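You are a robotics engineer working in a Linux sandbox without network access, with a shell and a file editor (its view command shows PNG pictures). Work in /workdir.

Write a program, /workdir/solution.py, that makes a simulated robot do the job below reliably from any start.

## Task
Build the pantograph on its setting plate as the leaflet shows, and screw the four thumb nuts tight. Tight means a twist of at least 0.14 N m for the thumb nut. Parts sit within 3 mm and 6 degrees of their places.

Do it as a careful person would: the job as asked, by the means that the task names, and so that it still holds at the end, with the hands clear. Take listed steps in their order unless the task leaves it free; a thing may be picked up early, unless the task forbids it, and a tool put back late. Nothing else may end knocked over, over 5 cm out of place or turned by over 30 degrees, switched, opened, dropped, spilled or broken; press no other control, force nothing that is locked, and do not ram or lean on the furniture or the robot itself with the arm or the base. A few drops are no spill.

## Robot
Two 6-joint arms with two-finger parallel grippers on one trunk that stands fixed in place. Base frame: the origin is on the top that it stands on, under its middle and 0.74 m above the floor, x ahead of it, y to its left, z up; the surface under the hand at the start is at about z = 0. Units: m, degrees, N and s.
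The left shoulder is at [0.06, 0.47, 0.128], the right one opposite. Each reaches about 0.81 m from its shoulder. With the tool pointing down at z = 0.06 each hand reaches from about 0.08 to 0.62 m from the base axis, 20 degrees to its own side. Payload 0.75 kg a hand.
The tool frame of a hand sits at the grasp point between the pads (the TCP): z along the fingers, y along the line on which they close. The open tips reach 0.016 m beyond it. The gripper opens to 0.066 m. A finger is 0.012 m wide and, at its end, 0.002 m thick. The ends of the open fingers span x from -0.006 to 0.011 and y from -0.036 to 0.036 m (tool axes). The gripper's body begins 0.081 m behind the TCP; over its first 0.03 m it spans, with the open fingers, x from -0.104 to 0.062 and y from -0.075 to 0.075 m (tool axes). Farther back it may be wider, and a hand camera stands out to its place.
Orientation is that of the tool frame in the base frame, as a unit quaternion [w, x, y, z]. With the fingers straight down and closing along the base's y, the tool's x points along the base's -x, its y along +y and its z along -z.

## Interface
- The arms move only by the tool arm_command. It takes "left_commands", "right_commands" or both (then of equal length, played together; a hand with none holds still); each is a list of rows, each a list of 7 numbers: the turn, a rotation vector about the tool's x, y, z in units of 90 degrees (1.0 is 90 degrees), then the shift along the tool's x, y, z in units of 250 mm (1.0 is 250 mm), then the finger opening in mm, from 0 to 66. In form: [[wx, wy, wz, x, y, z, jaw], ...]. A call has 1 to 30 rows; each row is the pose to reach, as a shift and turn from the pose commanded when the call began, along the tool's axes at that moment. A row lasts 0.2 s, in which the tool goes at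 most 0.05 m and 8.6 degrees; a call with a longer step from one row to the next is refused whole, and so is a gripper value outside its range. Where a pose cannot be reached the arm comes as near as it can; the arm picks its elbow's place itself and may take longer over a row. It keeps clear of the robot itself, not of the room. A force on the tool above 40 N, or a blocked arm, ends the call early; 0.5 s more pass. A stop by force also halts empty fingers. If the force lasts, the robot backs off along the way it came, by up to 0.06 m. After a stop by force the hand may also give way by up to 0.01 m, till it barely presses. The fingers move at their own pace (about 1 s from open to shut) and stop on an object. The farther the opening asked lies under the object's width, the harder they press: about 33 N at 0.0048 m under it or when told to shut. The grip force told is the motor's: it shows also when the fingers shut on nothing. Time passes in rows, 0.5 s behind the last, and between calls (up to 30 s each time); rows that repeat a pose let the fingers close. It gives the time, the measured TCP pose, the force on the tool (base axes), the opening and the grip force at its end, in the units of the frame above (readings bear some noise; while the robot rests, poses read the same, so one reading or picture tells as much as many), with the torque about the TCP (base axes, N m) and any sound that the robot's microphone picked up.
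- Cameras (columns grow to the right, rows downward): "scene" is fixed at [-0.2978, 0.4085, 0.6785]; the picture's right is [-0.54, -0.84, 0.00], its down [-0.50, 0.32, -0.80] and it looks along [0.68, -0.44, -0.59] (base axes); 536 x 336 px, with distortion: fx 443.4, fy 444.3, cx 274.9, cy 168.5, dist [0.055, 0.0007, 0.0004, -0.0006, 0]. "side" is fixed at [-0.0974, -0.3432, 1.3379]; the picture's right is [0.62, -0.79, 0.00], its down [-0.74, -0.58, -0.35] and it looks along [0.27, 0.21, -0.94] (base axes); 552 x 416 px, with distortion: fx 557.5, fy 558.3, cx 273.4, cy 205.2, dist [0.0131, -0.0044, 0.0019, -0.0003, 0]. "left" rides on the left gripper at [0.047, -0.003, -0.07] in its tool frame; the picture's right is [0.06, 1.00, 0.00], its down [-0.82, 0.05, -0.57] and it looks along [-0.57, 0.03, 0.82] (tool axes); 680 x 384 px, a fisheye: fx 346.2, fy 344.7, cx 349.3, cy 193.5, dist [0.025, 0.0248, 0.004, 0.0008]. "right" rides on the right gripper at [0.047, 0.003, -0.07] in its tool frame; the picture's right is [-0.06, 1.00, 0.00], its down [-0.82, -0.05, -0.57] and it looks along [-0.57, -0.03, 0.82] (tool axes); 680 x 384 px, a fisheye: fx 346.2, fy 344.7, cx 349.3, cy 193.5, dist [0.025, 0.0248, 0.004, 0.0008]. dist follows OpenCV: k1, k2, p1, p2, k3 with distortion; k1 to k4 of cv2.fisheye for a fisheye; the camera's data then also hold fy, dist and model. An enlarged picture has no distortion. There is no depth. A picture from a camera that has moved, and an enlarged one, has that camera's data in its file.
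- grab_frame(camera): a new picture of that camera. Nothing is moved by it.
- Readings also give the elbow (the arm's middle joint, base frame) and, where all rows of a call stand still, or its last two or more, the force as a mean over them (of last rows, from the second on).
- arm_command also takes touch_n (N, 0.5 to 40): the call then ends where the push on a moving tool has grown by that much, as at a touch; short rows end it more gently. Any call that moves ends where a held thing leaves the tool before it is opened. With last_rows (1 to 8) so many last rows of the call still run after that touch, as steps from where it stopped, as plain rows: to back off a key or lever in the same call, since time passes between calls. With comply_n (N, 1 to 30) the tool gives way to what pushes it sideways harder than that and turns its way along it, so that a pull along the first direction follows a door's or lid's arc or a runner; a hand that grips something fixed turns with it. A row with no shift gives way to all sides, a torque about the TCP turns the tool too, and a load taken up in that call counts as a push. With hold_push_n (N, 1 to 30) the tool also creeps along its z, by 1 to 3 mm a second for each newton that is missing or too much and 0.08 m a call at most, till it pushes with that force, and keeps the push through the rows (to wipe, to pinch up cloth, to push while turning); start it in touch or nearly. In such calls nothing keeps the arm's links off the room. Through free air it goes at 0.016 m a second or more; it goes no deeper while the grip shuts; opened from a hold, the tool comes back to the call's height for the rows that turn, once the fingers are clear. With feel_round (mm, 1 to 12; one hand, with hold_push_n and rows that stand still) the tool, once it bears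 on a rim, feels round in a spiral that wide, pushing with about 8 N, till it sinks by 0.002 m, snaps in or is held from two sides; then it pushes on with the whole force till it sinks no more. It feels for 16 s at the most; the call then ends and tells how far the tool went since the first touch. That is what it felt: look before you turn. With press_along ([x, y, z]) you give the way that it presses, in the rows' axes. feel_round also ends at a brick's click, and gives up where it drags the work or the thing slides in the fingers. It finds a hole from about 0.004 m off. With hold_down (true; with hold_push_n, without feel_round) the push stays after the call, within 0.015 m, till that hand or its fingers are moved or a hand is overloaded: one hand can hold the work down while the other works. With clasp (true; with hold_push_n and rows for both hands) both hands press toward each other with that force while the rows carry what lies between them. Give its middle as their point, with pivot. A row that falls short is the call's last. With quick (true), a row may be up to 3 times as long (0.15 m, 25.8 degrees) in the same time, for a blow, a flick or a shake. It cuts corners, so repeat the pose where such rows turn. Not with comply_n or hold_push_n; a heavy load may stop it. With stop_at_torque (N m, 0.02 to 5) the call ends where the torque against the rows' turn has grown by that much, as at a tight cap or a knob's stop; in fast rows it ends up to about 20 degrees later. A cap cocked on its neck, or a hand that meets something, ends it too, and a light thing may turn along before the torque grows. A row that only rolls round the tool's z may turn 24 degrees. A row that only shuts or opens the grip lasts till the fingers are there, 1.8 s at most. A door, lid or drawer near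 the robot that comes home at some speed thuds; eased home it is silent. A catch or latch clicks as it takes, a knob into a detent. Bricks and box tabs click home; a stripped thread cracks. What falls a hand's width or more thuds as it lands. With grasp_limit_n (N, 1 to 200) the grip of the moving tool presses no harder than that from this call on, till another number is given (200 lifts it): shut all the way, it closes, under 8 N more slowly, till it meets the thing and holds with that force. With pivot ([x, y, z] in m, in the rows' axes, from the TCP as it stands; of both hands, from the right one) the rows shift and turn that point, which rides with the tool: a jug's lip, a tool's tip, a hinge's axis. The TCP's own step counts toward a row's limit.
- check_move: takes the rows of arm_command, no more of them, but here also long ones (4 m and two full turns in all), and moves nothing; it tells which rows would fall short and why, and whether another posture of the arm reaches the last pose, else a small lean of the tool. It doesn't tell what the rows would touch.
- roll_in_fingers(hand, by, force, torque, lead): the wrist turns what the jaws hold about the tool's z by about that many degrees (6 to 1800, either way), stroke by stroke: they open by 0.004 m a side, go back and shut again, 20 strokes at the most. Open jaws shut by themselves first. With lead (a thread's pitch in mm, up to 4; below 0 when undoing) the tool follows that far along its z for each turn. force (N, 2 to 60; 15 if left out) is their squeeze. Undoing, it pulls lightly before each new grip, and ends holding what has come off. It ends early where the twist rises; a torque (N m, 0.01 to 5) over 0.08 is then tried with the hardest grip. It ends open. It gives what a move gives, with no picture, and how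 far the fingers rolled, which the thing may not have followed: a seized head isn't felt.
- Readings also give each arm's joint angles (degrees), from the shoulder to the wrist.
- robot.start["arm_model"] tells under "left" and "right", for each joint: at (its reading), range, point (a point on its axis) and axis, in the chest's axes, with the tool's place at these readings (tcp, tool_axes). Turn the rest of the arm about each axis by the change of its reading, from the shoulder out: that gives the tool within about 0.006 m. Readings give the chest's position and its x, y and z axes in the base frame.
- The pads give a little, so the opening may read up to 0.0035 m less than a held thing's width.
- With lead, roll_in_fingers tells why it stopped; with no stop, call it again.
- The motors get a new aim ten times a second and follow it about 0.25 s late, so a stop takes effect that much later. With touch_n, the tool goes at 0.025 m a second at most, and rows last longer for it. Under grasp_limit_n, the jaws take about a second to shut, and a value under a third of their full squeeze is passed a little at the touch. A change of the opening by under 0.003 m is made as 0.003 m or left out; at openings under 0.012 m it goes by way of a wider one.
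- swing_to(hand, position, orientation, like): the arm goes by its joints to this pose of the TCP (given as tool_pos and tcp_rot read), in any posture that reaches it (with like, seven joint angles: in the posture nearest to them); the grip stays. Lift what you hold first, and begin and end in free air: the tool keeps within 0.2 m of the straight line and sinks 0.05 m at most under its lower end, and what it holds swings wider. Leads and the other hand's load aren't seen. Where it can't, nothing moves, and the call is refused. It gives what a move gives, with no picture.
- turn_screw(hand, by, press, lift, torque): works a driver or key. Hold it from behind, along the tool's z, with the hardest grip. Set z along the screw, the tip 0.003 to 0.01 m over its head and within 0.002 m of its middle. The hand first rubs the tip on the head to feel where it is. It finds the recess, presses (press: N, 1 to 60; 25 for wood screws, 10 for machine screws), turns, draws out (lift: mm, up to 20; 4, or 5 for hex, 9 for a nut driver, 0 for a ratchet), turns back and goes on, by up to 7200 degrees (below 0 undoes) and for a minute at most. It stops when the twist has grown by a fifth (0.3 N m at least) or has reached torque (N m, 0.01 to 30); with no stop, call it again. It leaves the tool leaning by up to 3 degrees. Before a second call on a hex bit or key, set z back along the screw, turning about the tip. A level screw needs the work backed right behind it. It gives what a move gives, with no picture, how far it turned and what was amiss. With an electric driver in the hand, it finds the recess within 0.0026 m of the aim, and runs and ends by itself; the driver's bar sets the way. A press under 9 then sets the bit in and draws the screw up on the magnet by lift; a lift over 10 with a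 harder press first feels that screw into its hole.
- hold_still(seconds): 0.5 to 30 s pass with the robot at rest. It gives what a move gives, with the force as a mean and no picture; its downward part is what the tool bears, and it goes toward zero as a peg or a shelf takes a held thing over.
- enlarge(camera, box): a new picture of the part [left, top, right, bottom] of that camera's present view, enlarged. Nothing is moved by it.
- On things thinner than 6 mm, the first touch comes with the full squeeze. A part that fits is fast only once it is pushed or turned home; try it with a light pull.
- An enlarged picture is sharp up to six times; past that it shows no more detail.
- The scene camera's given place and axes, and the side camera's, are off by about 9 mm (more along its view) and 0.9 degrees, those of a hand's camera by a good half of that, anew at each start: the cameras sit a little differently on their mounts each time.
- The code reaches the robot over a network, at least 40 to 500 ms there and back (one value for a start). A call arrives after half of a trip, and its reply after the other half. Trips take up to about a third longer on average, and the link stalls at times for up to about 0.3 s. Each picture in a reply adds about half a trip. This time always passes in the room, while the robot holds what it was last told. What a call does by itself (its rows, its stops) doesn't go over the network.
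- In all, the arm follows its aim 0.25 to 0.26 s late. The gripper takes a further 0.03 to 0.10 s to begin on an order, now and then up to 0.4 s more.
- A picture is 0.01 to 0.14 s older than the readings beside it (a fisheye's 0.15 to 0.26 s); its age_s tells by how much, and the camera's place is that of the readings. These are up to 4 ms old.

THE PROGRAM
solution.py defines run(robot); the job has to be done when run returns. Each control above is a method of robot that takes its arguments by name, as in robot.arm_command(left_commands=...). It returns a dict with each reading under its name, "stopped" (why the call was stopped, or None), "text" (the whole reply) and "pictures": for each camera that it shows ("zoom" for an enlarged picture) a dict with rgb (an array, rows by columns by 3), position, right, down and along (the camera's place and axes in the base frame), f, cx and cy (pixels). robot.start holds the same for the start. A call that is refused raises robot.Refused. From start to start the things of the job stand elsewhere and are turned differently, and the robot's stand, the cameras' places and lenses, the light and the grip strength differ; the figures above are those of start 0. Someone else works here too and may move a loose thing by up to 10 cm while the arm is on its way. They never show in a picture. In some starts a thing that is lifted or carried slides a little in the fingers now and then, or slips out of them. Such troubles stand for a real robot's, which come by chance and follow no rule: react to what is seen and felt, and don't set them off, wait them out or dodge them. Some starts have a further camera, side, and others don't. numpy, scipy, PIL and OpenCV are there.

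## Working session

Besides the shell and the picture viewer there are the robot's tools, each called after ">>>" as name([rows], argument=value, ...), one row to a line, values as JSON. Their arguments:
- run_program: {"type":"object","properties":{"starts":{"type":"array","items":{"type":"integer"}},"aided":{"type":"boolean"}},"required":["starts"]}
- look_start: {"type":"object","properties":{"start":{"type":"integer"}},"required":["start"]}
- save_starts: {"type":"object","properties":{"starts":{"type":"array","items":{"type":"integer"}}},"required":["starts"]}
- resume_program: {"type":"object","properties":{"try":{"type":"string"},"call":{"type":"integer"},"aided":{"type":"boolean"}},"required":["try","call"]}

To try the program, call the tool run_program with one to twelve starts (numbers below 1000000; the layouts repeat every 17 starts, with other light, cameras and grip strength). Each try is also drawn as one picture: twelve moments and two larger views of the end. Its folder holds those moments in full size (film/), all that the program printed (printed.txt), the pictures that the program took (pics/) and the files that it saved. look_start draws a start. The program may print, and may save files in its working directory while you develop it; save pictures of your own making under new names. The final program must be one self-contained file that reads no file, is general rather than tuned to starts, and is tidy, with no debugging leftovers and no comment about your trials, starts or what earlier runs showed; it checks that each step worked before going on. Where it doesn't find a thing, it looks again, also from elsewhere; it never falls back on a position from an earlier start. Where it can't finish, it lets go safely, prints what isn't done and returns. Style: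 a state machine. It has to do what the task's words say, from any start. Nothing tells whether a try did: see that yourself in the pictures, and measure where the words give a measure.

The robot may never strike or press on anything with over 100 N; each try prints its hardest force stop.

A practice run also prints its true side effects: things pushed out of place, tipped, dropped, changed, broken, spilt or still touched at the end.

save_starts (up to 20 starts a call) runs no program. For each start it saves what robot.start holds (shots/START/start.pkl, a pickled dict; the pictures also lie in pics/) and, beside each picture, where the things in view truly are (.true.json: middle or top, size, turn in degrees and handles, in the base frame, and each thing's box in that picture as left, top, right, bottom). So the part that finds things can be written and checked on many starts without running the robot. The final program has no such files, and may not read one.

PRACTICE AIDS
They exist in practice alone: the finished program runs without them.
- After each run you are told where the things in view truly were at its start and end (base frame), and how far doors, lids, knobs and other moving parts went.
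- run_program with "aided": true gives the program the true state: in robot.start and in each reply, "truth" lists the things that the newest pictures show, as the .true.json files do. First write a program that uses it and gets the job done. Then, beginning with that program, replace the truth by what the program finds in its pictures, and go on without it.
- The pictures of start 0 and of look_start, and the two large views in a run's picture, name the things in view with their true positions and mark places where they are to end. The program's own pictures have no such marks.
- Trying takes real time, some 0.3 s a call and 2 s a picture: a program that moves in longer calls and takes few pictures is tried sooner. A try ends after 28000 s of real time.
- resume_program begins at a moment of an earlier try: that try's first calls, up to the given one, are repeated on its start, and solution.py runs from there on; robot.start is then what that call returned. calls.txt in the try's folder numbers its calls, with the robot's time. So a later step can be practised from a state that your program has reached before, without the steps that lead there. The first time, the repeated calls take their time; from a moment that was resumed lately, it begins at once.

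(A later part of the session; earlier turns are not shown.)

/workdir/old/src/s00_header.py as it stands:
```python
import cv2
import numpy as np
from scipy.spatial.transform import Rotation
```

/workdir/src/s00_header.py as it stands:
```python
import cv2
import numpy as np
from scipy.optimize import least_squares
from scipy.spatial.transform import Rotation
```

```bash
cd /workdir; cat runs/017_start7/out.txt | cut -c1-250
```

```text
time_s: 1.2
left_tool_pos: [0.3974, 0.2575, 0.2206]
left_tcp_rot: [-0.007, 0.002, 1.0, 0.005]
left_contact_force: [-0.6, -0.4, -0.8]
left_torque: [0.0, -0.03, 0.0]
left_grip_width: 0.066
left_grip_force: 0.1
left_joint angles: [32.2, 8.2, 0.0, 81.0, 0.0, 91.7, 32.0]
left_elbow: [0.1459, 0.416, 0.4158]
right_tool_pos: [0.3589, -0.0316, 0.097]
right_tcp_rot: [-0.003, 0.0, 1.0, -0.004]
right_contact_force: [1.3, 1.4, 3.4]
right_torque: [-0.18, 0.18, -0.02]
right_grip_width: 0.066
right_grip_force: 0.0
right_joint angles: [55.7, 38.7, 0.0, 56.7, 0.0, 85.2, 55.6]
right_elbow: [0.1921, -0.2768, 0.3249]
chest position: [-0.0, -0.0001, 0.1281]
chest axes: [[1.0, 0.0, 0.0], [0.0, 1.0, 0.0], [0.0, 0.0, 1.0]]
first
[[-0.01 -0.05 -0.05]
 [ 0.09  0.21  0.21]
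 [ 0.42  0.43  0.43]
 [ 0.03  0.12  0.12]
 [ 0.06 -0.01 -0.01]
 [-1.94 -1.8  -1.8 ]
 [ 0.01 -0.02 -0.02]
 [-3.   -4.2  -4.2 ]
 [ 1.2   2.    2.7 ]
 [ 1.4  -0.3  -0.3 ]]
up
[[ -0.02  -0.06  -0.04  -0.02   0.01  -0.01  -0.02  -0.03]
 [  0.55   0.56   0.68   0.66   0.69   0.76   0.68   0.64]
 [  1.29   1.54   1.14   1.36   1.09   1.06   1.37   1.42]
 [ -0.01   0.08   0.02   0.02  -0.08   0.02   0.02   0.02]
 [ -0.6   -0.79  -0.43  -0.62  -0.45  -0.42  -0.66  -0.66]
 [ -2.49  -2.72  -2.58  -2.69  -2.33  -2.3   -2.61  -2.77]
 [ -0.25  -0.28  -0.3   -0.14  -0.13   0.    -0.08  -0.19]
 [ 18.2   16.8   17.7   16.8   17.9   17.4   16.5   16.7 ]
 [  3.6    5.3    7.1    8.8   10.6   12.3   14.1   15.8 ]
 [-10.2   -9.    -9.9   -8.8  -10.2   -9.7   -9.    -9.5 ]]
down
[[ 0.01 -0.    0.03 -0.01 -0.01 -0.05 -0.02 -0.02]
 [ 0.43  0.3   0.34  0.44  0.37  0.38  0.43  0.31]
 [-0.2   0.09  0.03  0.05 -0.08 -0.02 -0.1   0.16]
 [-0.04  0.03 -0.07  0.06  0.03  0.12  0.12  0.03]
 [ 0.43  0.18  0.14  0.25  0.29  0.28  0.3   0.1 ]
 [-0.94 -1.14 -0.78 -1.28 -0.86 -1.08 -0.89 -1.16]
 [-0.04  0.07  0.08  0.1   0.02 -0.01  0.24 -0.07]
 [-3.   -3.3  -3.3  -4.3  -3.   -3.4  -3.5  -3.7 ]
 [ 4.5   6.2   8.    9.7  11.4  13.2  14.9  16.7 ]
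 [ 1.6   1.2   0.2   2.6   2.    1.4   1.9   2.4 ]]
z.5
[[ -0.01  -0.01   0.01   0.01  -0.01  -0.01  -0.01  -0.01  -0.01  -0.04  -0.04  -0.04  -0.01  -0.01   0.04   0.04   0.01   0.01   0.05   0.05   0.04   0.04   0.02   0.02]
 [  0.28   0.27   0.32   0.31   0.32   0.31   0.3    0.31   0.3    0.27   0.26   0.26   0.28   0.26   0.36   0.34   0.38   0.36   0.36   0.34   0.38   0.36   0.37   0.32]
 [  0.27   0.2    0.29   0.22   0.33   0.27   0.19   0.25   0.18   0.25   0.18   0.18   0.28   0.2    0.27   0.2    0.06  -0.01   0.33   0.26   0.18   0.12   0.09   0.43]
 [  0.03   0.03   0.03   0.03   0.03   0.03   0.03   0.03   0.03   0.09   0.09   0.09   0.03   0.03  -0.04  -0.04   0.03   0.03  -0.04  -0.04  -0.04  -0.04  -0.04  -0.04]
 [  0.02   0.11  -0.04   0.05  -0.08  -0.01   0.08   0.01   0.1   -0.04   0.04   0.04   0.02   0.11   0.04   0.13   0.14   0.22  -0.02   0.07   0.12   0.18   0.21  -0.08]
 [ -1.3   -1.3   -1.19  -1.19  -1.22  -1.22  -1.22  -1.22  -1.22  -1.03  -1.03  -1.03  -1.36  -1.36  -1.47  -1.47  -0.97  -0.97  -1.53  -1.53  -1.39  -1.39  -1.36  -1.72]
 [ -0.04  -0.04   0.15   0.15   0.02   0.02   0.02   0.02   0.02  -0.09  -0.09  -0.09   0.04   0.04   0.21   0.21   0.18   0.18   0.29   0.29   0.26   0.26   0.04   0.04]
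 [ -4.    -4.    -5.5   -5.5   -6.7   -6.8   -6.8   -7.7   -7.7   -8.3   -8.3   -8.8  -10.   -10.   -11.7  -11.7  -11.8  -11.8  -14.   -14.   -14.4  -14.5  -14.9  -16.7 ]
 [ 17.4   18.2   19.    19.7   20.5   21.3   22.    22.8   23.6   24.3   25.1   25.8   26.6   27.4   28.1   28.9   29.6   30.4   31.2   31.9   32.7   33.5   34.2   35.  ]
 [  3.2    2.7    2.3    1.8    2.5    1.4    2.6    1.2    1.2    1.3    1.1    0.8    1.2    2.6   -2.2   -2.3    1.4    1.1    2.9    2.5   -0.8   -1.1   -0.7    3.  ]]
r.25
[[  0.02   0.02   0.02   0.02   0.02   0.02   0.04   0.03   0.03   0.03   0.02   0.02   0.02   0.01   0.01   0.01   0.01   0.02   0.02   0.02   0.02   0.04   0.04   0.06]
 [  0.33   0.39   0.45   0.63   0.69   0.73   0.76   0.8    0.86   0.92   1.01   1.08   1.14   1.19   1.24   1.3    1.37   1.51   1.57   1.63   1.69   1.66   1.72   1.85]
 [  0.44   0.33   0.21   0.21   0.1    0.02   0.29   0.22   0.1   -0.01   0.3    0.19   0.07   0.21   0.15   0.05  -0.06   0.3    0.19   0.08  -0.03   0.29   0.18   0.15]
 [ -0.04  -0.04  -0.04  -0.01  -0.01  -0.01  -0.04  -0.04  -0.04  -0.04  -0.01  -0.01  -0.01   0.02   0.02   0.02   0.02   0.01   0.01   0.01   0.01  -0.05  -0.05  -0.08]
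 [ -0.1   -0.05   0.    -0.01   0.04   0.07   0.03   0.07   0.11   0.16  -0.07  -0.02   0.03  -0.01   0.01   0.04   0.09   0.     0.05   0.1    0.15  -0.04   0.01   0.16]
 [ -1.72  -1.72  -1.72  -2.05  -2.05  -2.14  -3.41  -3.5   -3.5   -3.5   -4.3   -4.3   -4.3   -5.08  -5.16  -5.16  -5.16  -6.8   -6.8   -6.8   -6.8   -7.74  -7.74  -8.52]
 [  0.04   0.04   0.04   0.17   0.17   0.12   0.21   0.16   0.16   0.16   0.09   0.09   0.09   0.17   0.11   0.11   0.11   0.21   0.21   0.21   0.21   0.17   0.17   0.25]
 [-16.8  -16.8  -16.8  -18.4  -18.4  -18.4  -20.   -20.   -20.   -20.   -22.4  -22.4  -22.4  -23.6  -23.7  -23.8  -23.8  -26.9  -26.9  -26.9  -26.9  -28.2  -28.2  -29.2 ]
 [ 35.8   36.5   37.3   38.    38.8   39.6   40.3   41.1   41.9   42.6   43.4   44.1   44.9   45.7   46.4   47.2   48.    48.7   49.5   50.2   51.    51.8   52.5   53.3 ]
 [  2.8    3.7    3.3    3.8    4.1    4.1    6.4    5.1    5.2    5.     7.     3.9    5.     8.4    6.3    8.8    8.3   11.6    9.8   10.9   11.3   11.8   11.2   13.  ]]
t.25
[[  0.06   0.03   0.    -0.02  -0.05  -0.08  -0.07  -0.1   -0.13  -0.15  -0.15  -0.17  -0.07  -0.08  -0.11  -0.13]
 [  1.85   1.85   1.85   1.85   1.85   1.85   1.84   1.84   1.84   1.84   1.83   1.83   1.8    1.8    1.8    1.8 ]
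 [  0.15   0.15   0.15   0.15   0.15   0.15   0.21   0.21   0.21   0.21   0.29   0.29   0.34   0.32   0.33   0.33]
 [ -0.08  -0.08  -0.08  -0.08  -0.08  -0.08  -0.08  -0.08  -0.08  -0.08  -0.08  -0.08  -0.08  -0.08  -0.08  -0.08]
 [  0.16   0.16   0.16   0.16   0.16   0.16   0.12   0.12   0.12   0.11   0.03   0.03   0.03   0.03   0.03   0.03]
 [ -8.52  -8.52  -8.52  -8.52  -8.52  -8.52  -8.6   -8.6   -8.6   -8.6   -8.69  -8.69  -8.81  -8.79  -8.79  -8.79]
 [  0.25   0.25   0.25   0.25   0.25   0.25   0.55   0.55   0.55   0.55   0.85   0.85   2.1    2.24   2.24   2.24]
 [-29.2  -29.2  -29.2  -29.2  -29.2  -29.2  -29.4  -29.4  -29.4  -29.4  -29.8  -29.8  -29.7  -29.7  -29.7  -29.7 ]
 [ 54.1   54.8   55.6   56.4   57.1   57.9   58.6   59.4   60.2   60.9   61.7   62.5   63.2   64.    64.7   65.5 ]
 [ 12.6   12.4   13.4   10.     9.7   10.    12.9   13.4   13.5   13.5   13.5   13.6   10.5   11.4   10.5   11.3 ]]
low
[[  0.23   0.16   0.17   0.12]
 [  0.29   0.21   0.18   0.37]
 [  0.49   0.18   0.31   0.13]
 [ -0.07   0.09   0.09   0.12]
 [  0.14   0.08  -0.02   0.13]
 [ -2.96  -1.38  -1.66  -1.65]
 [  1.86   1.84   1.9    1.54]
 [-35.2  -42.9  -53.3  -59.1 ]
 [ 66.3   67.1   67.9   68.7 ]
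 [ -2.9    2.9    1.7    1.4 ]]
```

```bash
cd /workdir; ls; ls src dev runs; wc -l src/*.py; cat build.sh
```

```text
__pycache__
build.sh
dev
old
pics
runs
shots
solution.py
src
start0
tmp
dev:
a1.py
a10.py
a11.py
a12.py
a13.py
a14.py
a15.py
a16.py
a2.py
a3.py
a4.py
a5.py
a6.py
a7.py
a8.py
a9.py
base.py
common.py
dims.py
e1.py
h.py
layouts.py
m3.py
m4.py
p1.py
recal.py
t.py
x.py

runs:
002_start0
004_start0
005_start0
005_start17
006_start0
007_start0
008_start17
009_start0
010_start34
010_start52
010_start70
011_start106
011_start124
011_start142
011_start161
011_start179
011_start198
011_start217
011_start236
011_start34
011_start88
012_start0
012_start7
013_start7
014_start7
015_start7
016_start7
017_start7

src:
s00_header.py
s10_geometry.py
s20_vision.py
s30_models.py
s35_hand.py
s38_kinds.py
s40_arm.py
s45_calibrate.py
s50_finding.py
s60_space.py
s65_scene.py
s70_plan.py
s75_skills.py
s90_main.py
    4 src/s00_header.py
  107 src/s10_geometry.py
  361 src/s20_vision.py
   80 src/s30_models.py
   34 src/s35_hand.py
   46 src/s38_kinds.py
  232 src/s40_arm.py
   83 src/s45_calibrate.py
  196 src/s50_finding.py
   71 src/s60_space.py
   78 src/s65_scene.py
  101 src/s70_plan.py
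   72 src/s75_skills.py
  235 src/s90_main.py
 1700 total
#!/bin/bash
# usage: build.sh [dev_main ...]   (no argument: the final program)
cd /workdir
{ cat src/s00_header.py; for p in $(ls src/s[1-8]*.py); do printf '\n\n'; cat $p; done
  if [ $# = 0 ]; then printf '\n\n'; cat src/s90_*.py; else for m in "$@"; do printf '\n\n'; cat $m; done; fi; } > solution.py
python3 -m py_compile solution.py
```

```bash
cd /workdir; cat src/s00*.py src/s10*.py src/s20*.py
```

```text
import cv2
import numpy as np
from scipy.optimize import least_squares
from scipy.spatial.transform import Rotation
# ---------------------------------------------------------------- geometry
# Poses are 4 x 4 matrices; most helpers also take stacks of them.

MM = 0.001
UP = np.array([0.0, 0.0, 1.0])


def pose(R=np.eye(3), p=(0, 0, 0)):
    R, p = np.asarray(R, float), np.asarray(p, float)
    T = np.zeros(np.broadcast_shapes(R.shape[:-2], p.shape[:-1]) + (4, 4))
    T[..., :3, :3], T[..., :3, 3], T[..., 3, 3] = R, p, 1
    return T


def shift(x=0.0, y=0.0, z=0.0):
    return pose(p=np.stack(np.broadcast_arrays(x, y, z), -1))


def inverse(T):
    R = np.swapaxes(T[..., :3, :3], -1, -2)
    return pose(R, -(R @ T[..., :3, 3:])[..., 0])


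def apply(T, points):
    points = np.asarray(points, float)
    origin = T[..., :3, 3] if points.ndim == 1 else T[..., None, :3, 3]
    return points @ np.swapaxes(T[..., :3, :3], -1, -2) + origin


def rotation(vector):
    vector = np.asarray(vector, float)
    return Rotation.from_rotvec(vector.reshape(-1, 3)).as_matrix().reshape(vector.shape + (3,))


def rotvec(R):
    return Rotation.from_matrix(R.reshape(-1, 3, 3)).as_rotvec().reshape(R.shape[:-1])


def turn(axis, degrees):
    """Pose that turns about the x, y or z axis."""
    return pose(rotation(np.radians(degrees)[..., None] * np.eye(3)["xyz".index(axis)]))


def twist(x):
    """Pose from a rotation vector and a shift."""
    return pose(rotation(x[..., :3]), x[..., 3:])


def untwist(T):
    return np.concatenate([rotvec(T[..., :3, :3]), T[..., :3, 3]], -1)


def adjoint(T):
    """Carries small twists from the frame T into the frame that T is given in."""
    R = T[:3, :3]
    return np.block([[R, np.zeros((3, 3))], [np.cross(T[:3, 3], R.T).T, R]])


def spread(degrees, millimetres):
    """Six standard deviations of a twist."""
    return np.r_[np.radians(degrees) * np.ones(3), np.array(millimetres) * MM * np.ones(3)]


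def length(v):
    return np.linalg.norm(v, axis=-1)


def unit(v):
    return v / np.maximum(length(v), 1e-12)[..., None]


def angle_between(a, b):
    return np.degrees(np.arccos(np.clip((unit(a) * unit(b)).sum(-1), -1, 1)))


def heading(v):
    return np.degrees(np.arctan2(v[..., 1], v[..., 0]))


def wrap(degrees, period=360.0):
    return (degrees + period / 2) % period - period / 2


def turn_onto(a, b):
    """The least rotation that takes direction a to direction b."""
    axis = np.cross(unit(a), unit(b) + [1e-9, 2e-9, 0])
    return rotation(unit(axis) * np.radians(angle_between(a, b))[..., None])


def raised(T, dz):
    return shift(z=dz) @ T


def blend(A, B, shares):
    """The poses that lie these shares of the way from A to B."""
    return A @ twist(np.asarray(shares)[..., None] * untwist(inverse(A) @ B))


def distance(A, B):
    """Shift (m) and turn (degrees) between two poses."""
    x = untwist(inverse(A) @ B)
    return length(x[..., 3:]), np.degrees(length(x[..., :3]))


def hand_down(point, yaw, pitch=0.0, sway=0.0):
    """Tool pose, fingers down; at yaw 0 the camera looks along x, and pitch turns it downward."""
    return pose(p=point) @ turn("z", yaw) @ turn("x", sway) @ turn("y", 180 + np.asarray(pitch))
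# ---------------------------------------------------------------- pictures and edge fitting

# How an edge shows: the step in (log R, log G, log B) from outside to inside.
ANY = (0.0, 0.0, 0.0)
LIGHTER = (0.58, 0.58, 0.58)
DARKER = (-0.58, -0.58, -0.58)
BLACKER = (-0.3, -0.5, -0.8)
YELLOWER = (0.7, 0.2, -0.9)
BLUER = (-0.9, -0.2, 0.6)
REDDER = (0.7, -0.6, -0.5)
STROKE = (9.0, 9.0, 9.0)  # a thin dark line instead of a step


class View:
    """One picture with its lens and its camera's pose."""

    def __init__(self, picture, camera):
        self.rgb = picture["rgb"]
        self.size = np.array(self.rgb.shape[1::-1])
        self.pose = camera
        self.f = np.array([picture["f"], picture.get("fy", picture["f"])])
        self.c = np.array([picture["cx"], picture["cy"]])
        self.fisheye = picture.get("model") == "fisheye"
        self.k = np.array(picture.get("dist", np.zeros(4)), float)
        self.hidden = np.zeros(self.rgb.shape[:2], np.uint8)
        self.blurred = {}

    def bend(self, theta):
        t2 = theta * theta
        k = self.k
        return theta * (1 + t2 * (k[0] + t2 * (k[1] + t2 * (k[2] + t2 * k[3]))))

    def project(self, points):
        P = (points - self.pose[:3, 3]) @ self.pose[:3, :3]
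        if self.fisheye:
            r = np.hypot(P[..., 0], P[..., 1]) + 1e-12
            theta = np.minimum(np.arctan2(r, P[..., 2]), 1.6)
            return P[..., :2] * (self.bend(theta) / r)[..., None] * self.f + self.c
        return P[..., :2] / np.maximum(P[..., 2:], 1e-3) * self.f + self.c

    def rays(self, uv):
        m = (np.asarray(uv, float) - self.c) / self.f
        d = length(m) + 1e-12
        table = np.linspace(0, 1.6, 800)
        theta = np.interp(d, self.bend(table), table) if self.fisheye else np.arctan(d)
        ray = np.concatenate([m * (np.sin(theta) / d)[..., None], np.cos(theta)[..., None]], -1)
        return ray @ self.pose[:3, :3].T

    def on_level(self, uv, z):
        """Where the sight lines through these pixel places come down to the height z."""
        rays = self.rays(uv)
        return self.pose[:3, 3] + rays * (z - self.pose[2, 3]) / np.minimum(rays[..., 2:], -1e-3)

    def hide(self, outline, margin):
        """Mask what lies behind a closed outline in space."""
        shares = np.linspace(0, 1, 12, endpoint=False)[:, None, None]
        dense = (outline + shares * (np.roll(outline, -1, 0) - outline)).transpose(1, 0, 2)
        polygon = np.rint(np.clip(self.project(dense.reshape(-1, 3)), -2e4, 2e4)).astype(np.int32)
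        cv2.fillPoly(self.hidden, [polygon], 1)
        cv2.polylines(self.hidden, [polygon], True, 1, max(1, int(2 * margin * self.f[0])))

    def log_colour(self, sigma):
        sigma = max(sigma, 0.6)
        if sigma not in self.blurred:
            smooth = cv2.GaussianBlur(self.rgb.astype(np.float32), (0, 0), sigma)
            self.blurred[sigma] = np.log(smooth + 20.0)
        return self.blurred[sigma]

    def shows(self, uv, border=2):
        """Which pixel places lie inside the picture and are not behind a finger."""
        inside = ((uv > border) & (uv < self.size - 1 - border)).all(-1)
        ij = np.clip(np.rint(uv), 0, self.size - 1).astype(int)
        return inside & (self.hidden[ij[..., 1], ij[..., 0]] == 0)


def pixels(view, mrad):
    return max(round(mrad * view.f[0] / 500) / 2, 1.0)


def sample(image, uv):
    """Bilinear samples at a 2-D array of pixel places."""
    uv = uv.astype(np.float32)
    return cv2.remap(image, uv[..., 0], uv[..., 1], cv2.INTER_LINEAR,
                     borderMode=cv2.BORDER_REPLICATE)


class Shape:
    """A rigid thing of boxes and upright cylinders, with rims and strokes on its faces.

    edges() gives rows of: point, tangent, direction to the inside, look.
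    """

    def __init__(self, step):
        self.step = step
        self.boxes, self.cylinders, self.marks = [], [], []
        self.low, self.high = np.full(3, np.inf), np.full(3, -np.inf)

    def enclose(self, low, high):
        self.low = np.minimum(self.low, np.array(low) * MM)
        self.high = np.maximum(self.high, np.array(high) * MM)

    def box(self, low, high, look, crease=ANY):
        self.boxes.append((np.array(low, float) * MM, np.array(high, float) * MM, look, crease))
        self.enclose(low, high)

    def cylinder(self, x, y, z0, z1, r, look, crease=ANY):
        self.cylinders.append((np.array([x, y, z0, z1, r]) * MM, look, crease))
        self.enclose((x - r, y - r, z0), (x + r, y + r, z1))

    def line(self, a, b, inside, look, step=None):
        count = max(2, int(round(np.linalg.norm(b - a) / (step or self.step))))
        rows = np.empty((count, 12))
        rows[:, :3] = a + (np.arange(count)[:, None] + 0.5) / count * (b - a)
        rows[:, 3:] = np.r_[unit(b - a), inside, look]
        return rows

    def circle(self, x, y, z, r, look, count=12):
        count = max(count, int(round(2 * np.pi * r / self.step)))
        a = (np.arange(count) + 0.5) * 2 * np.pi / count
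        out = np.stack([np.cos(a), np.sin(a), 0 * a], 1)
        return np.hstack([[x, y, z] + r * out, np.cross(UP, out), -out, np.tile(look, (count, 1))])

    def mark_line(self, a, b, inside, look, step=None, facing=1):
        rows = self.line(np.array(a) * MM, np.array(b) * MM, inside, look, step)
        self.marks.append((rows, facing))

    def mark_circle(self, x, y, z, r, look, facing=1, count=12):
        self.marks.append((self.circle(x * MM, y * MM, z * MM, r * MM, look, count), facing))

    def box_edges(self, eye, low, high, look, crease):
        ends = (low, high)
        for along, i, j in ((0, 1, 2), (1, 0, 2), (2, 0, 1)):
            for si, sj in ((0, 0), (0, 1), (1, 0), (1, 1)):
                a = low.copy()
                a[i], a[j] = ends[si][i], ends[sj][j]
                sees_i = (eye[i] - a[i]) * (2 * si - 1) > 0
                sees_j = (eye[j] - a[j]) * (2 * sj - 1) > 0
                style = crease if sees_i and sees_j else look
                if (sees_i or sees_j) and style is not None:
                    b = a.copy()
                    b[along] = high[along]
                    inside = np.zeros(3)
                    inside[i], inside[j] = 1 - 2 * si, 1 - 2 * sj
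                    yield self.line(a, b, inside, style)

    def cylinder_edges(self, eye, size, look, crease):
        x, y, z0, z1, r = size
        if look is None:
            return
        for z, sign in ((z0, -1), (z1, 1)):
            rows = self.circle(x, y, z, r, look)
            sees_side = ((rows[:, :3] - eye) * rows[:, 6:9]).sum(1) > 0
            rows[:, 8] = -sign
            if (eye[2] - z) * sign <= 0:
                yield rows[sees_side]
            elif crease is None:
                yield rows[~sees_side]
            else:
                rows[sees_side, 9:] = crease
                yield rows
        away = np.hypot(eye[0] - x, eye[1] - y)
        if away > r * 1.05:
            middle = np.arctan2(eye[1] - y, eye[0] - x)
            for a in middle + np.arccos(r / away) * np.array([-1, 1]):
                out = np.array([np.cos(a), np.sin(a), 0])
                yield self.line([x, y, z0] + r * out, [x, y, z1] + r * out, -out, look)

    def edges(self, eye):
        parts = [rows for rows, facing in self.marks if (eye[2] - rows[0, 2]) * facing > 0]
        for box in self.boxes:
            parts.extend(self.box_edges(eye, *box))
        for cylinder in self.cylinders:
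            parts.extend(self.cylinder_edges(eye, *cylinder))
        rows = np.vstack(parts)
        return rows[~self.covers(rows[:, :3], eye, -0.1 * MM)]

    def covers(self, points, eye, grow):
        """Which sight lines from the points to the eye pass through this shape."""
        d = eye - points
        d = np.where(np.abs(d) < 1e-9, 1e-9, d)
        hit = np.zeros(len(points), bool)
        for low, high, _, _ in self.boxes:
            a, b = (low - grow - points) / d, (high + grow - points) / d
            hit |= np.maximum(np.minimum(a, b).max(1), 0) < np.minimum(np.maximum(a, b).min(1), 1)
        for (x, y, z0, z1, r), _, _ in self.cylinders:
            a, b = (z0 - grow - points[:, 2]) / d[:, 2], (z1 + grow - points[:, 2]) / d[:, 2]
            first, last = np.maximum(np.minimum(a, b), 0), np.minimum(np.maximum(a, b), 1)
            flat = points[:, :2] - [x, y]
            s = -(flat * d[:, :2]).sum(1) / (d[:, :2] ** 2).sum(1)
            nearest = flat + np.clip(s, first, np.maximum(first, last))[:, None] * d[:, :2]
            hit |= (first < last) & (np.linalg.norm(nearest, axis=1) < r + grow)
        return hit

    def hull(self):
        """Points along the edges of the boxes and round the rims of the cylinders."""
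        points = []
        for low, high, _, _ in self.boxes:
            for x in np.linspace(low[0], high[0], int((high - low)[0] / 0.02) + 2):
                points += [(x, y, z) for y in (low[1], high[1]) for z in (low[2], high[2])]
        for (x, y, z0, z1, r), _, _ in self.cylinders:
            around = np.radians(np.arange(0, 360, 30 if r > 0.01 else 90))
            points += [(x + r * np.cos(a), y + r * np.sin(a), z) for a in around for z in (z0, z1)]
        return np.array(points)

    def gap(self, points):
        """How far points lie outside this shape (below zero: inside)."""
        gaps = [np.maximum(low - points, points - high) for low, high, _, _ in self.boxes]
        for (x, y, z0, z1, r), _, _ in self.cylinders:
            gaps.append(np.stack([length(points[..., :2] - [x, y]) - r,
                                  np.maximum(z0 - points[..., 2], points[..., 2] - z1)], -1))
        return np.min([length(np.maximum(d, 0)) + np.minimum(d.max(-1), 0) for d in gaps], 0)


def visible_edges(view, shape, T, others=()):
    """Edge samples of a shape at T that other (shape, pose, margin) triples leave free."""
    eye = view.pose[:3, 3]
    rows = shape.edges(apply(inverse(T), eye))
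    for other, place, margin in others:
        back = inverse(place)
        rows = rows[~other.covers(apply(back @ T, rows[:, :3]), apply(back, eye), margin)]
    return rows


def project_edges(view, T, rows):
    """Pixel places and inward picture normals of edge samples; T may be a stack of poses."""
    uv = view.project(apply(T, rows[:, :3]))
    along = unit(view.project(apply(T, rows[:, :3] + 1e-4 * rows[:, 3:6])) - uv)
    inward = view.project(apply(T, rows[:, :3] + 1e-4 * rows[:, 6:9])) - uv
    normal = np.stack([-along[..., 1], along[..., 0]], -1)
    return uv, normal * np.where((inward * normal).sum(-1) < 0, -1, 1)[..., None]


def edge_strength(outer, middle, inner, look):
    """How strongly log colours across an edge show the look that it should have."""
    step = inner - outer
    signed = (step * look).sum(-1)
    stroke = 1.7 * (np.minimum(inner, outer) - middle).sum(-1)
    plain = np.linalg.norm(step, axis=-1)
    return np.where(look[..., 0] == STROKE[0], stroke, np.where(look.any(-1), signed, plain))


def score_poses(view, poses, rows, scale, full=0.25):
    """Mean edge support, 0 to 1, of each pose at a blur of scale pixels."""
    image = view.log_colour(0.7 * scale)
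    scores = []
    for i in range(0, len(poses), 500):
        uv, normal = project_edges(view, poses[i:i + 500], rows)
        colours = [sample(image, uv + k * 1.3 * scale * normal) for k in (-1, 0, 1)]
        support = np.tanh(np.maximum(edge_strength(*colours, rows[None, :, 9:]), 0) / full)
        scores.append(np.where(view.shows(uv), support, 0.15).mean(1))
    return np.concatenate(scores)


def match_edges(view, T, rows, scale):
    """Look along each sample's normal for its edge.

    Gives the rows in view, their normals, offsets (px), strengths and which side is burnt out.
    """
    uv, normal = project_edges(view, T, rows)
    keep = view.shows(uv) & view.shows(uv + 3 * scale * normal) & view.shows(uv - 3 * scale * normal)
    rows, uv, normal = rows[keep], uv[keep], normal[keep]
    if not len(rows):
        return rows, normal, np.zeros(0), np.zeros(0), np.zeros(0)
    image = view.log_colour(0.7 * scale)
    k = np.arange(-13, 14) * 0.5 * scale
    across = uv[:, None] + k[None, :, None] * normal[:, None]
    side = 1.2 * scale * normal[:, None, ::-1] * [1, -1]
    profile = (sample(image, across) + sample(image, across + side) + sample(image, across - side)) / 3
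    look = rows[:, None, 9:]
    stroke = look[..., 0] == STROKE[0]
    strength = np.where(stroke, edge_strength(profile[:, :-10], profile[:, 5:-5], profile[:, 10:], look),
                        edge_strength(profile[:, 3:-7], profile[:, 5:-5], profile[:, 7:-3], look))
    k = k[5:-5]
    a, b, c = strength[:, :-2], strength[:, 1:-1], strength[:, 2:]
    liking = np.sqrt(np.maximum(b, 0)) * np.exp(-0.5 * (k[1:-1] / (2.8 * scale)) ** 2)
    liking *= (b >= a) & (b >= c)
    n, best = np.arange(len(rows)), liking.argmax(1)
    offset = k[best + 1] + 0.5 * scale * peak_offset(a[n, best], b[n, best], c[n, best])
    # The log picture shifts a blurred edge to its dark side; the linear one does not.
    linear = np.exp(profile).sum(-1)
    slope = np.where(stroke, -linear[:, 5:-5], np.abs(linear[:, 7:-3] - linear[:, 3:-7]))
    near = np.clip(best[:, None] + 1 + np.arange(-2, 3), 1, len(k) - 2)
    top = near[n, slope[n[:, None], near].argmax(1)]
    before, peak, after = (slope[n, top + step] for step in (-1, 0, 1))
    sharp = (peak >= np.maximum(before, after)) & (peak > 0.35 * b[n, best] * linear[n, top + 5])
    offset = np.where(sharp, k[top] + 0.5 * scale * peak_offset(before, peak, after), offset)
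    burnt = np.clip((linear - 3 * 262) / 30, 0, 1)
    return (rows, normal, offset, np.where(liking[n, best] > 0, b[n, best], 0),
            burnt[n, best + 11] - burnt[n, best + 1])


def peak_offset(a, b, c):
    return np.clip(0.5 * (a - c) / np.minimum(a - 2 * b + c, -1e-6), -0.5, 0.5)


class Fit:
    """A fitted pose with its support (share of edges found) and its information matrix."""

    def __init__(self, T, support, count, information):
        self.T, self.support, self.count, self.information = T, support, count, information
        self.merit = (support - 0.4) * count


def fit_shape(views, shape, T, scales, others=(), prior=None, faint=0.06):
    """Refine the pose T of a shape on one or more pictures.

    scales are blurs in milliradians, coarse to fine; prior is (pose, frame in it, six sigmas).
    A seventh unknown takes up how far burnt-out areas bloom over their edges.
    """
    for mrad in scales:
        columns = []
        for view in views:
            scale = pixels(view, mrad)
            rows = visible_edges(view, shape, T, others)
            seen, normal, offset, strength, burnt = match_edges(view, T, rows, scale)
            P = apply(T, seen[:, :3])
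            uv = view.project(P)
            slope = np.stack([((view.project(P + 1e-5 * e) - uv) * normal).sum(1) / 1e-5
                              for e in T[:3, :3].T], 1)
            columns.append((np.c_[np.cross(seen[:, :3], slope), slope, burnt], offset,
                            np.clip(strength / faint - 0.7, 0, 1), np.full(len(seen), scale),
                            seen[:, 9] != STROKE[0]))
        J, r, w, tolerance, sure = (np.concatenate(column) for column in zip(*columns))
        if w[sure].sum() < 8:
            return Fit(T, 0.0, sure.sum(), np.zeros((6, 6)))
        A, b = np.eye(7), np.zeros(7)
        A[:6, :6], b[:6] = prior_terms(T, prior)
        x = np.zeros(7)
        for width in (3.0, 2.0, 1.2, 0.8, 0.6, 0.6):
            weight = w / (1 + ((r - J @ x) / (width * tolerance)) ** 2) ** 2 / tolerance ** 2
            H = J.T @ (J * weight[:, None])
            x = np.linalg.solve(H + A, J.T @ (weight * r) + b)
        T = T @ twist(x[:6])
    found = (w * (np.abs(r - J @ x) < tolerance))[sure]
    return Fit(T, found.mean(), len(found), H[:6, :6] - np.outer(H[6, :6], H[6, :6]) / (H[6, 6] + 1))


def prior_terms(T, prior):
    damping = np.diag(spread(30, 50) ** -2)
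    if prior is None:
        return damping, np.zeros(6)
    expected, frame, sigmas = prior
    steps = twist(1e-5 * np.vstack([np.zeros(6), np.eye(6)]))
    errors = untwist(inverse(expected @ frame) @ T @ steps @ frame) / sigmas
    J = (errors[1:] - errors[0]).T / 1e-5
    return J.T @ J + damping, -J.T @ errors[0]


def scatter(T, frame, sigmas, count):
    """T itself and random poses round it, turned and shifted in the axes of a frame."""
    x = np.random.default_rng(count).normal(size=(count, 6)) * sigmas
    x[0] = 0
    return frame @ twist(x) @ inverse(frame) @ T


def best_pose(view, shape, poses, mrad, others=()):
    """The one of these nearby poses whose outline the picture bears out best."""
    rows = visible_edges(view, shape, poses[0], others)
    rows = rows[rows[:, 9] != STROKE[0]]
    rows = rows[::len(rows) // 150 + 1]
    return poses[score_poses(view, poses, rows, pixels(view, mrad)).argmax()]
```

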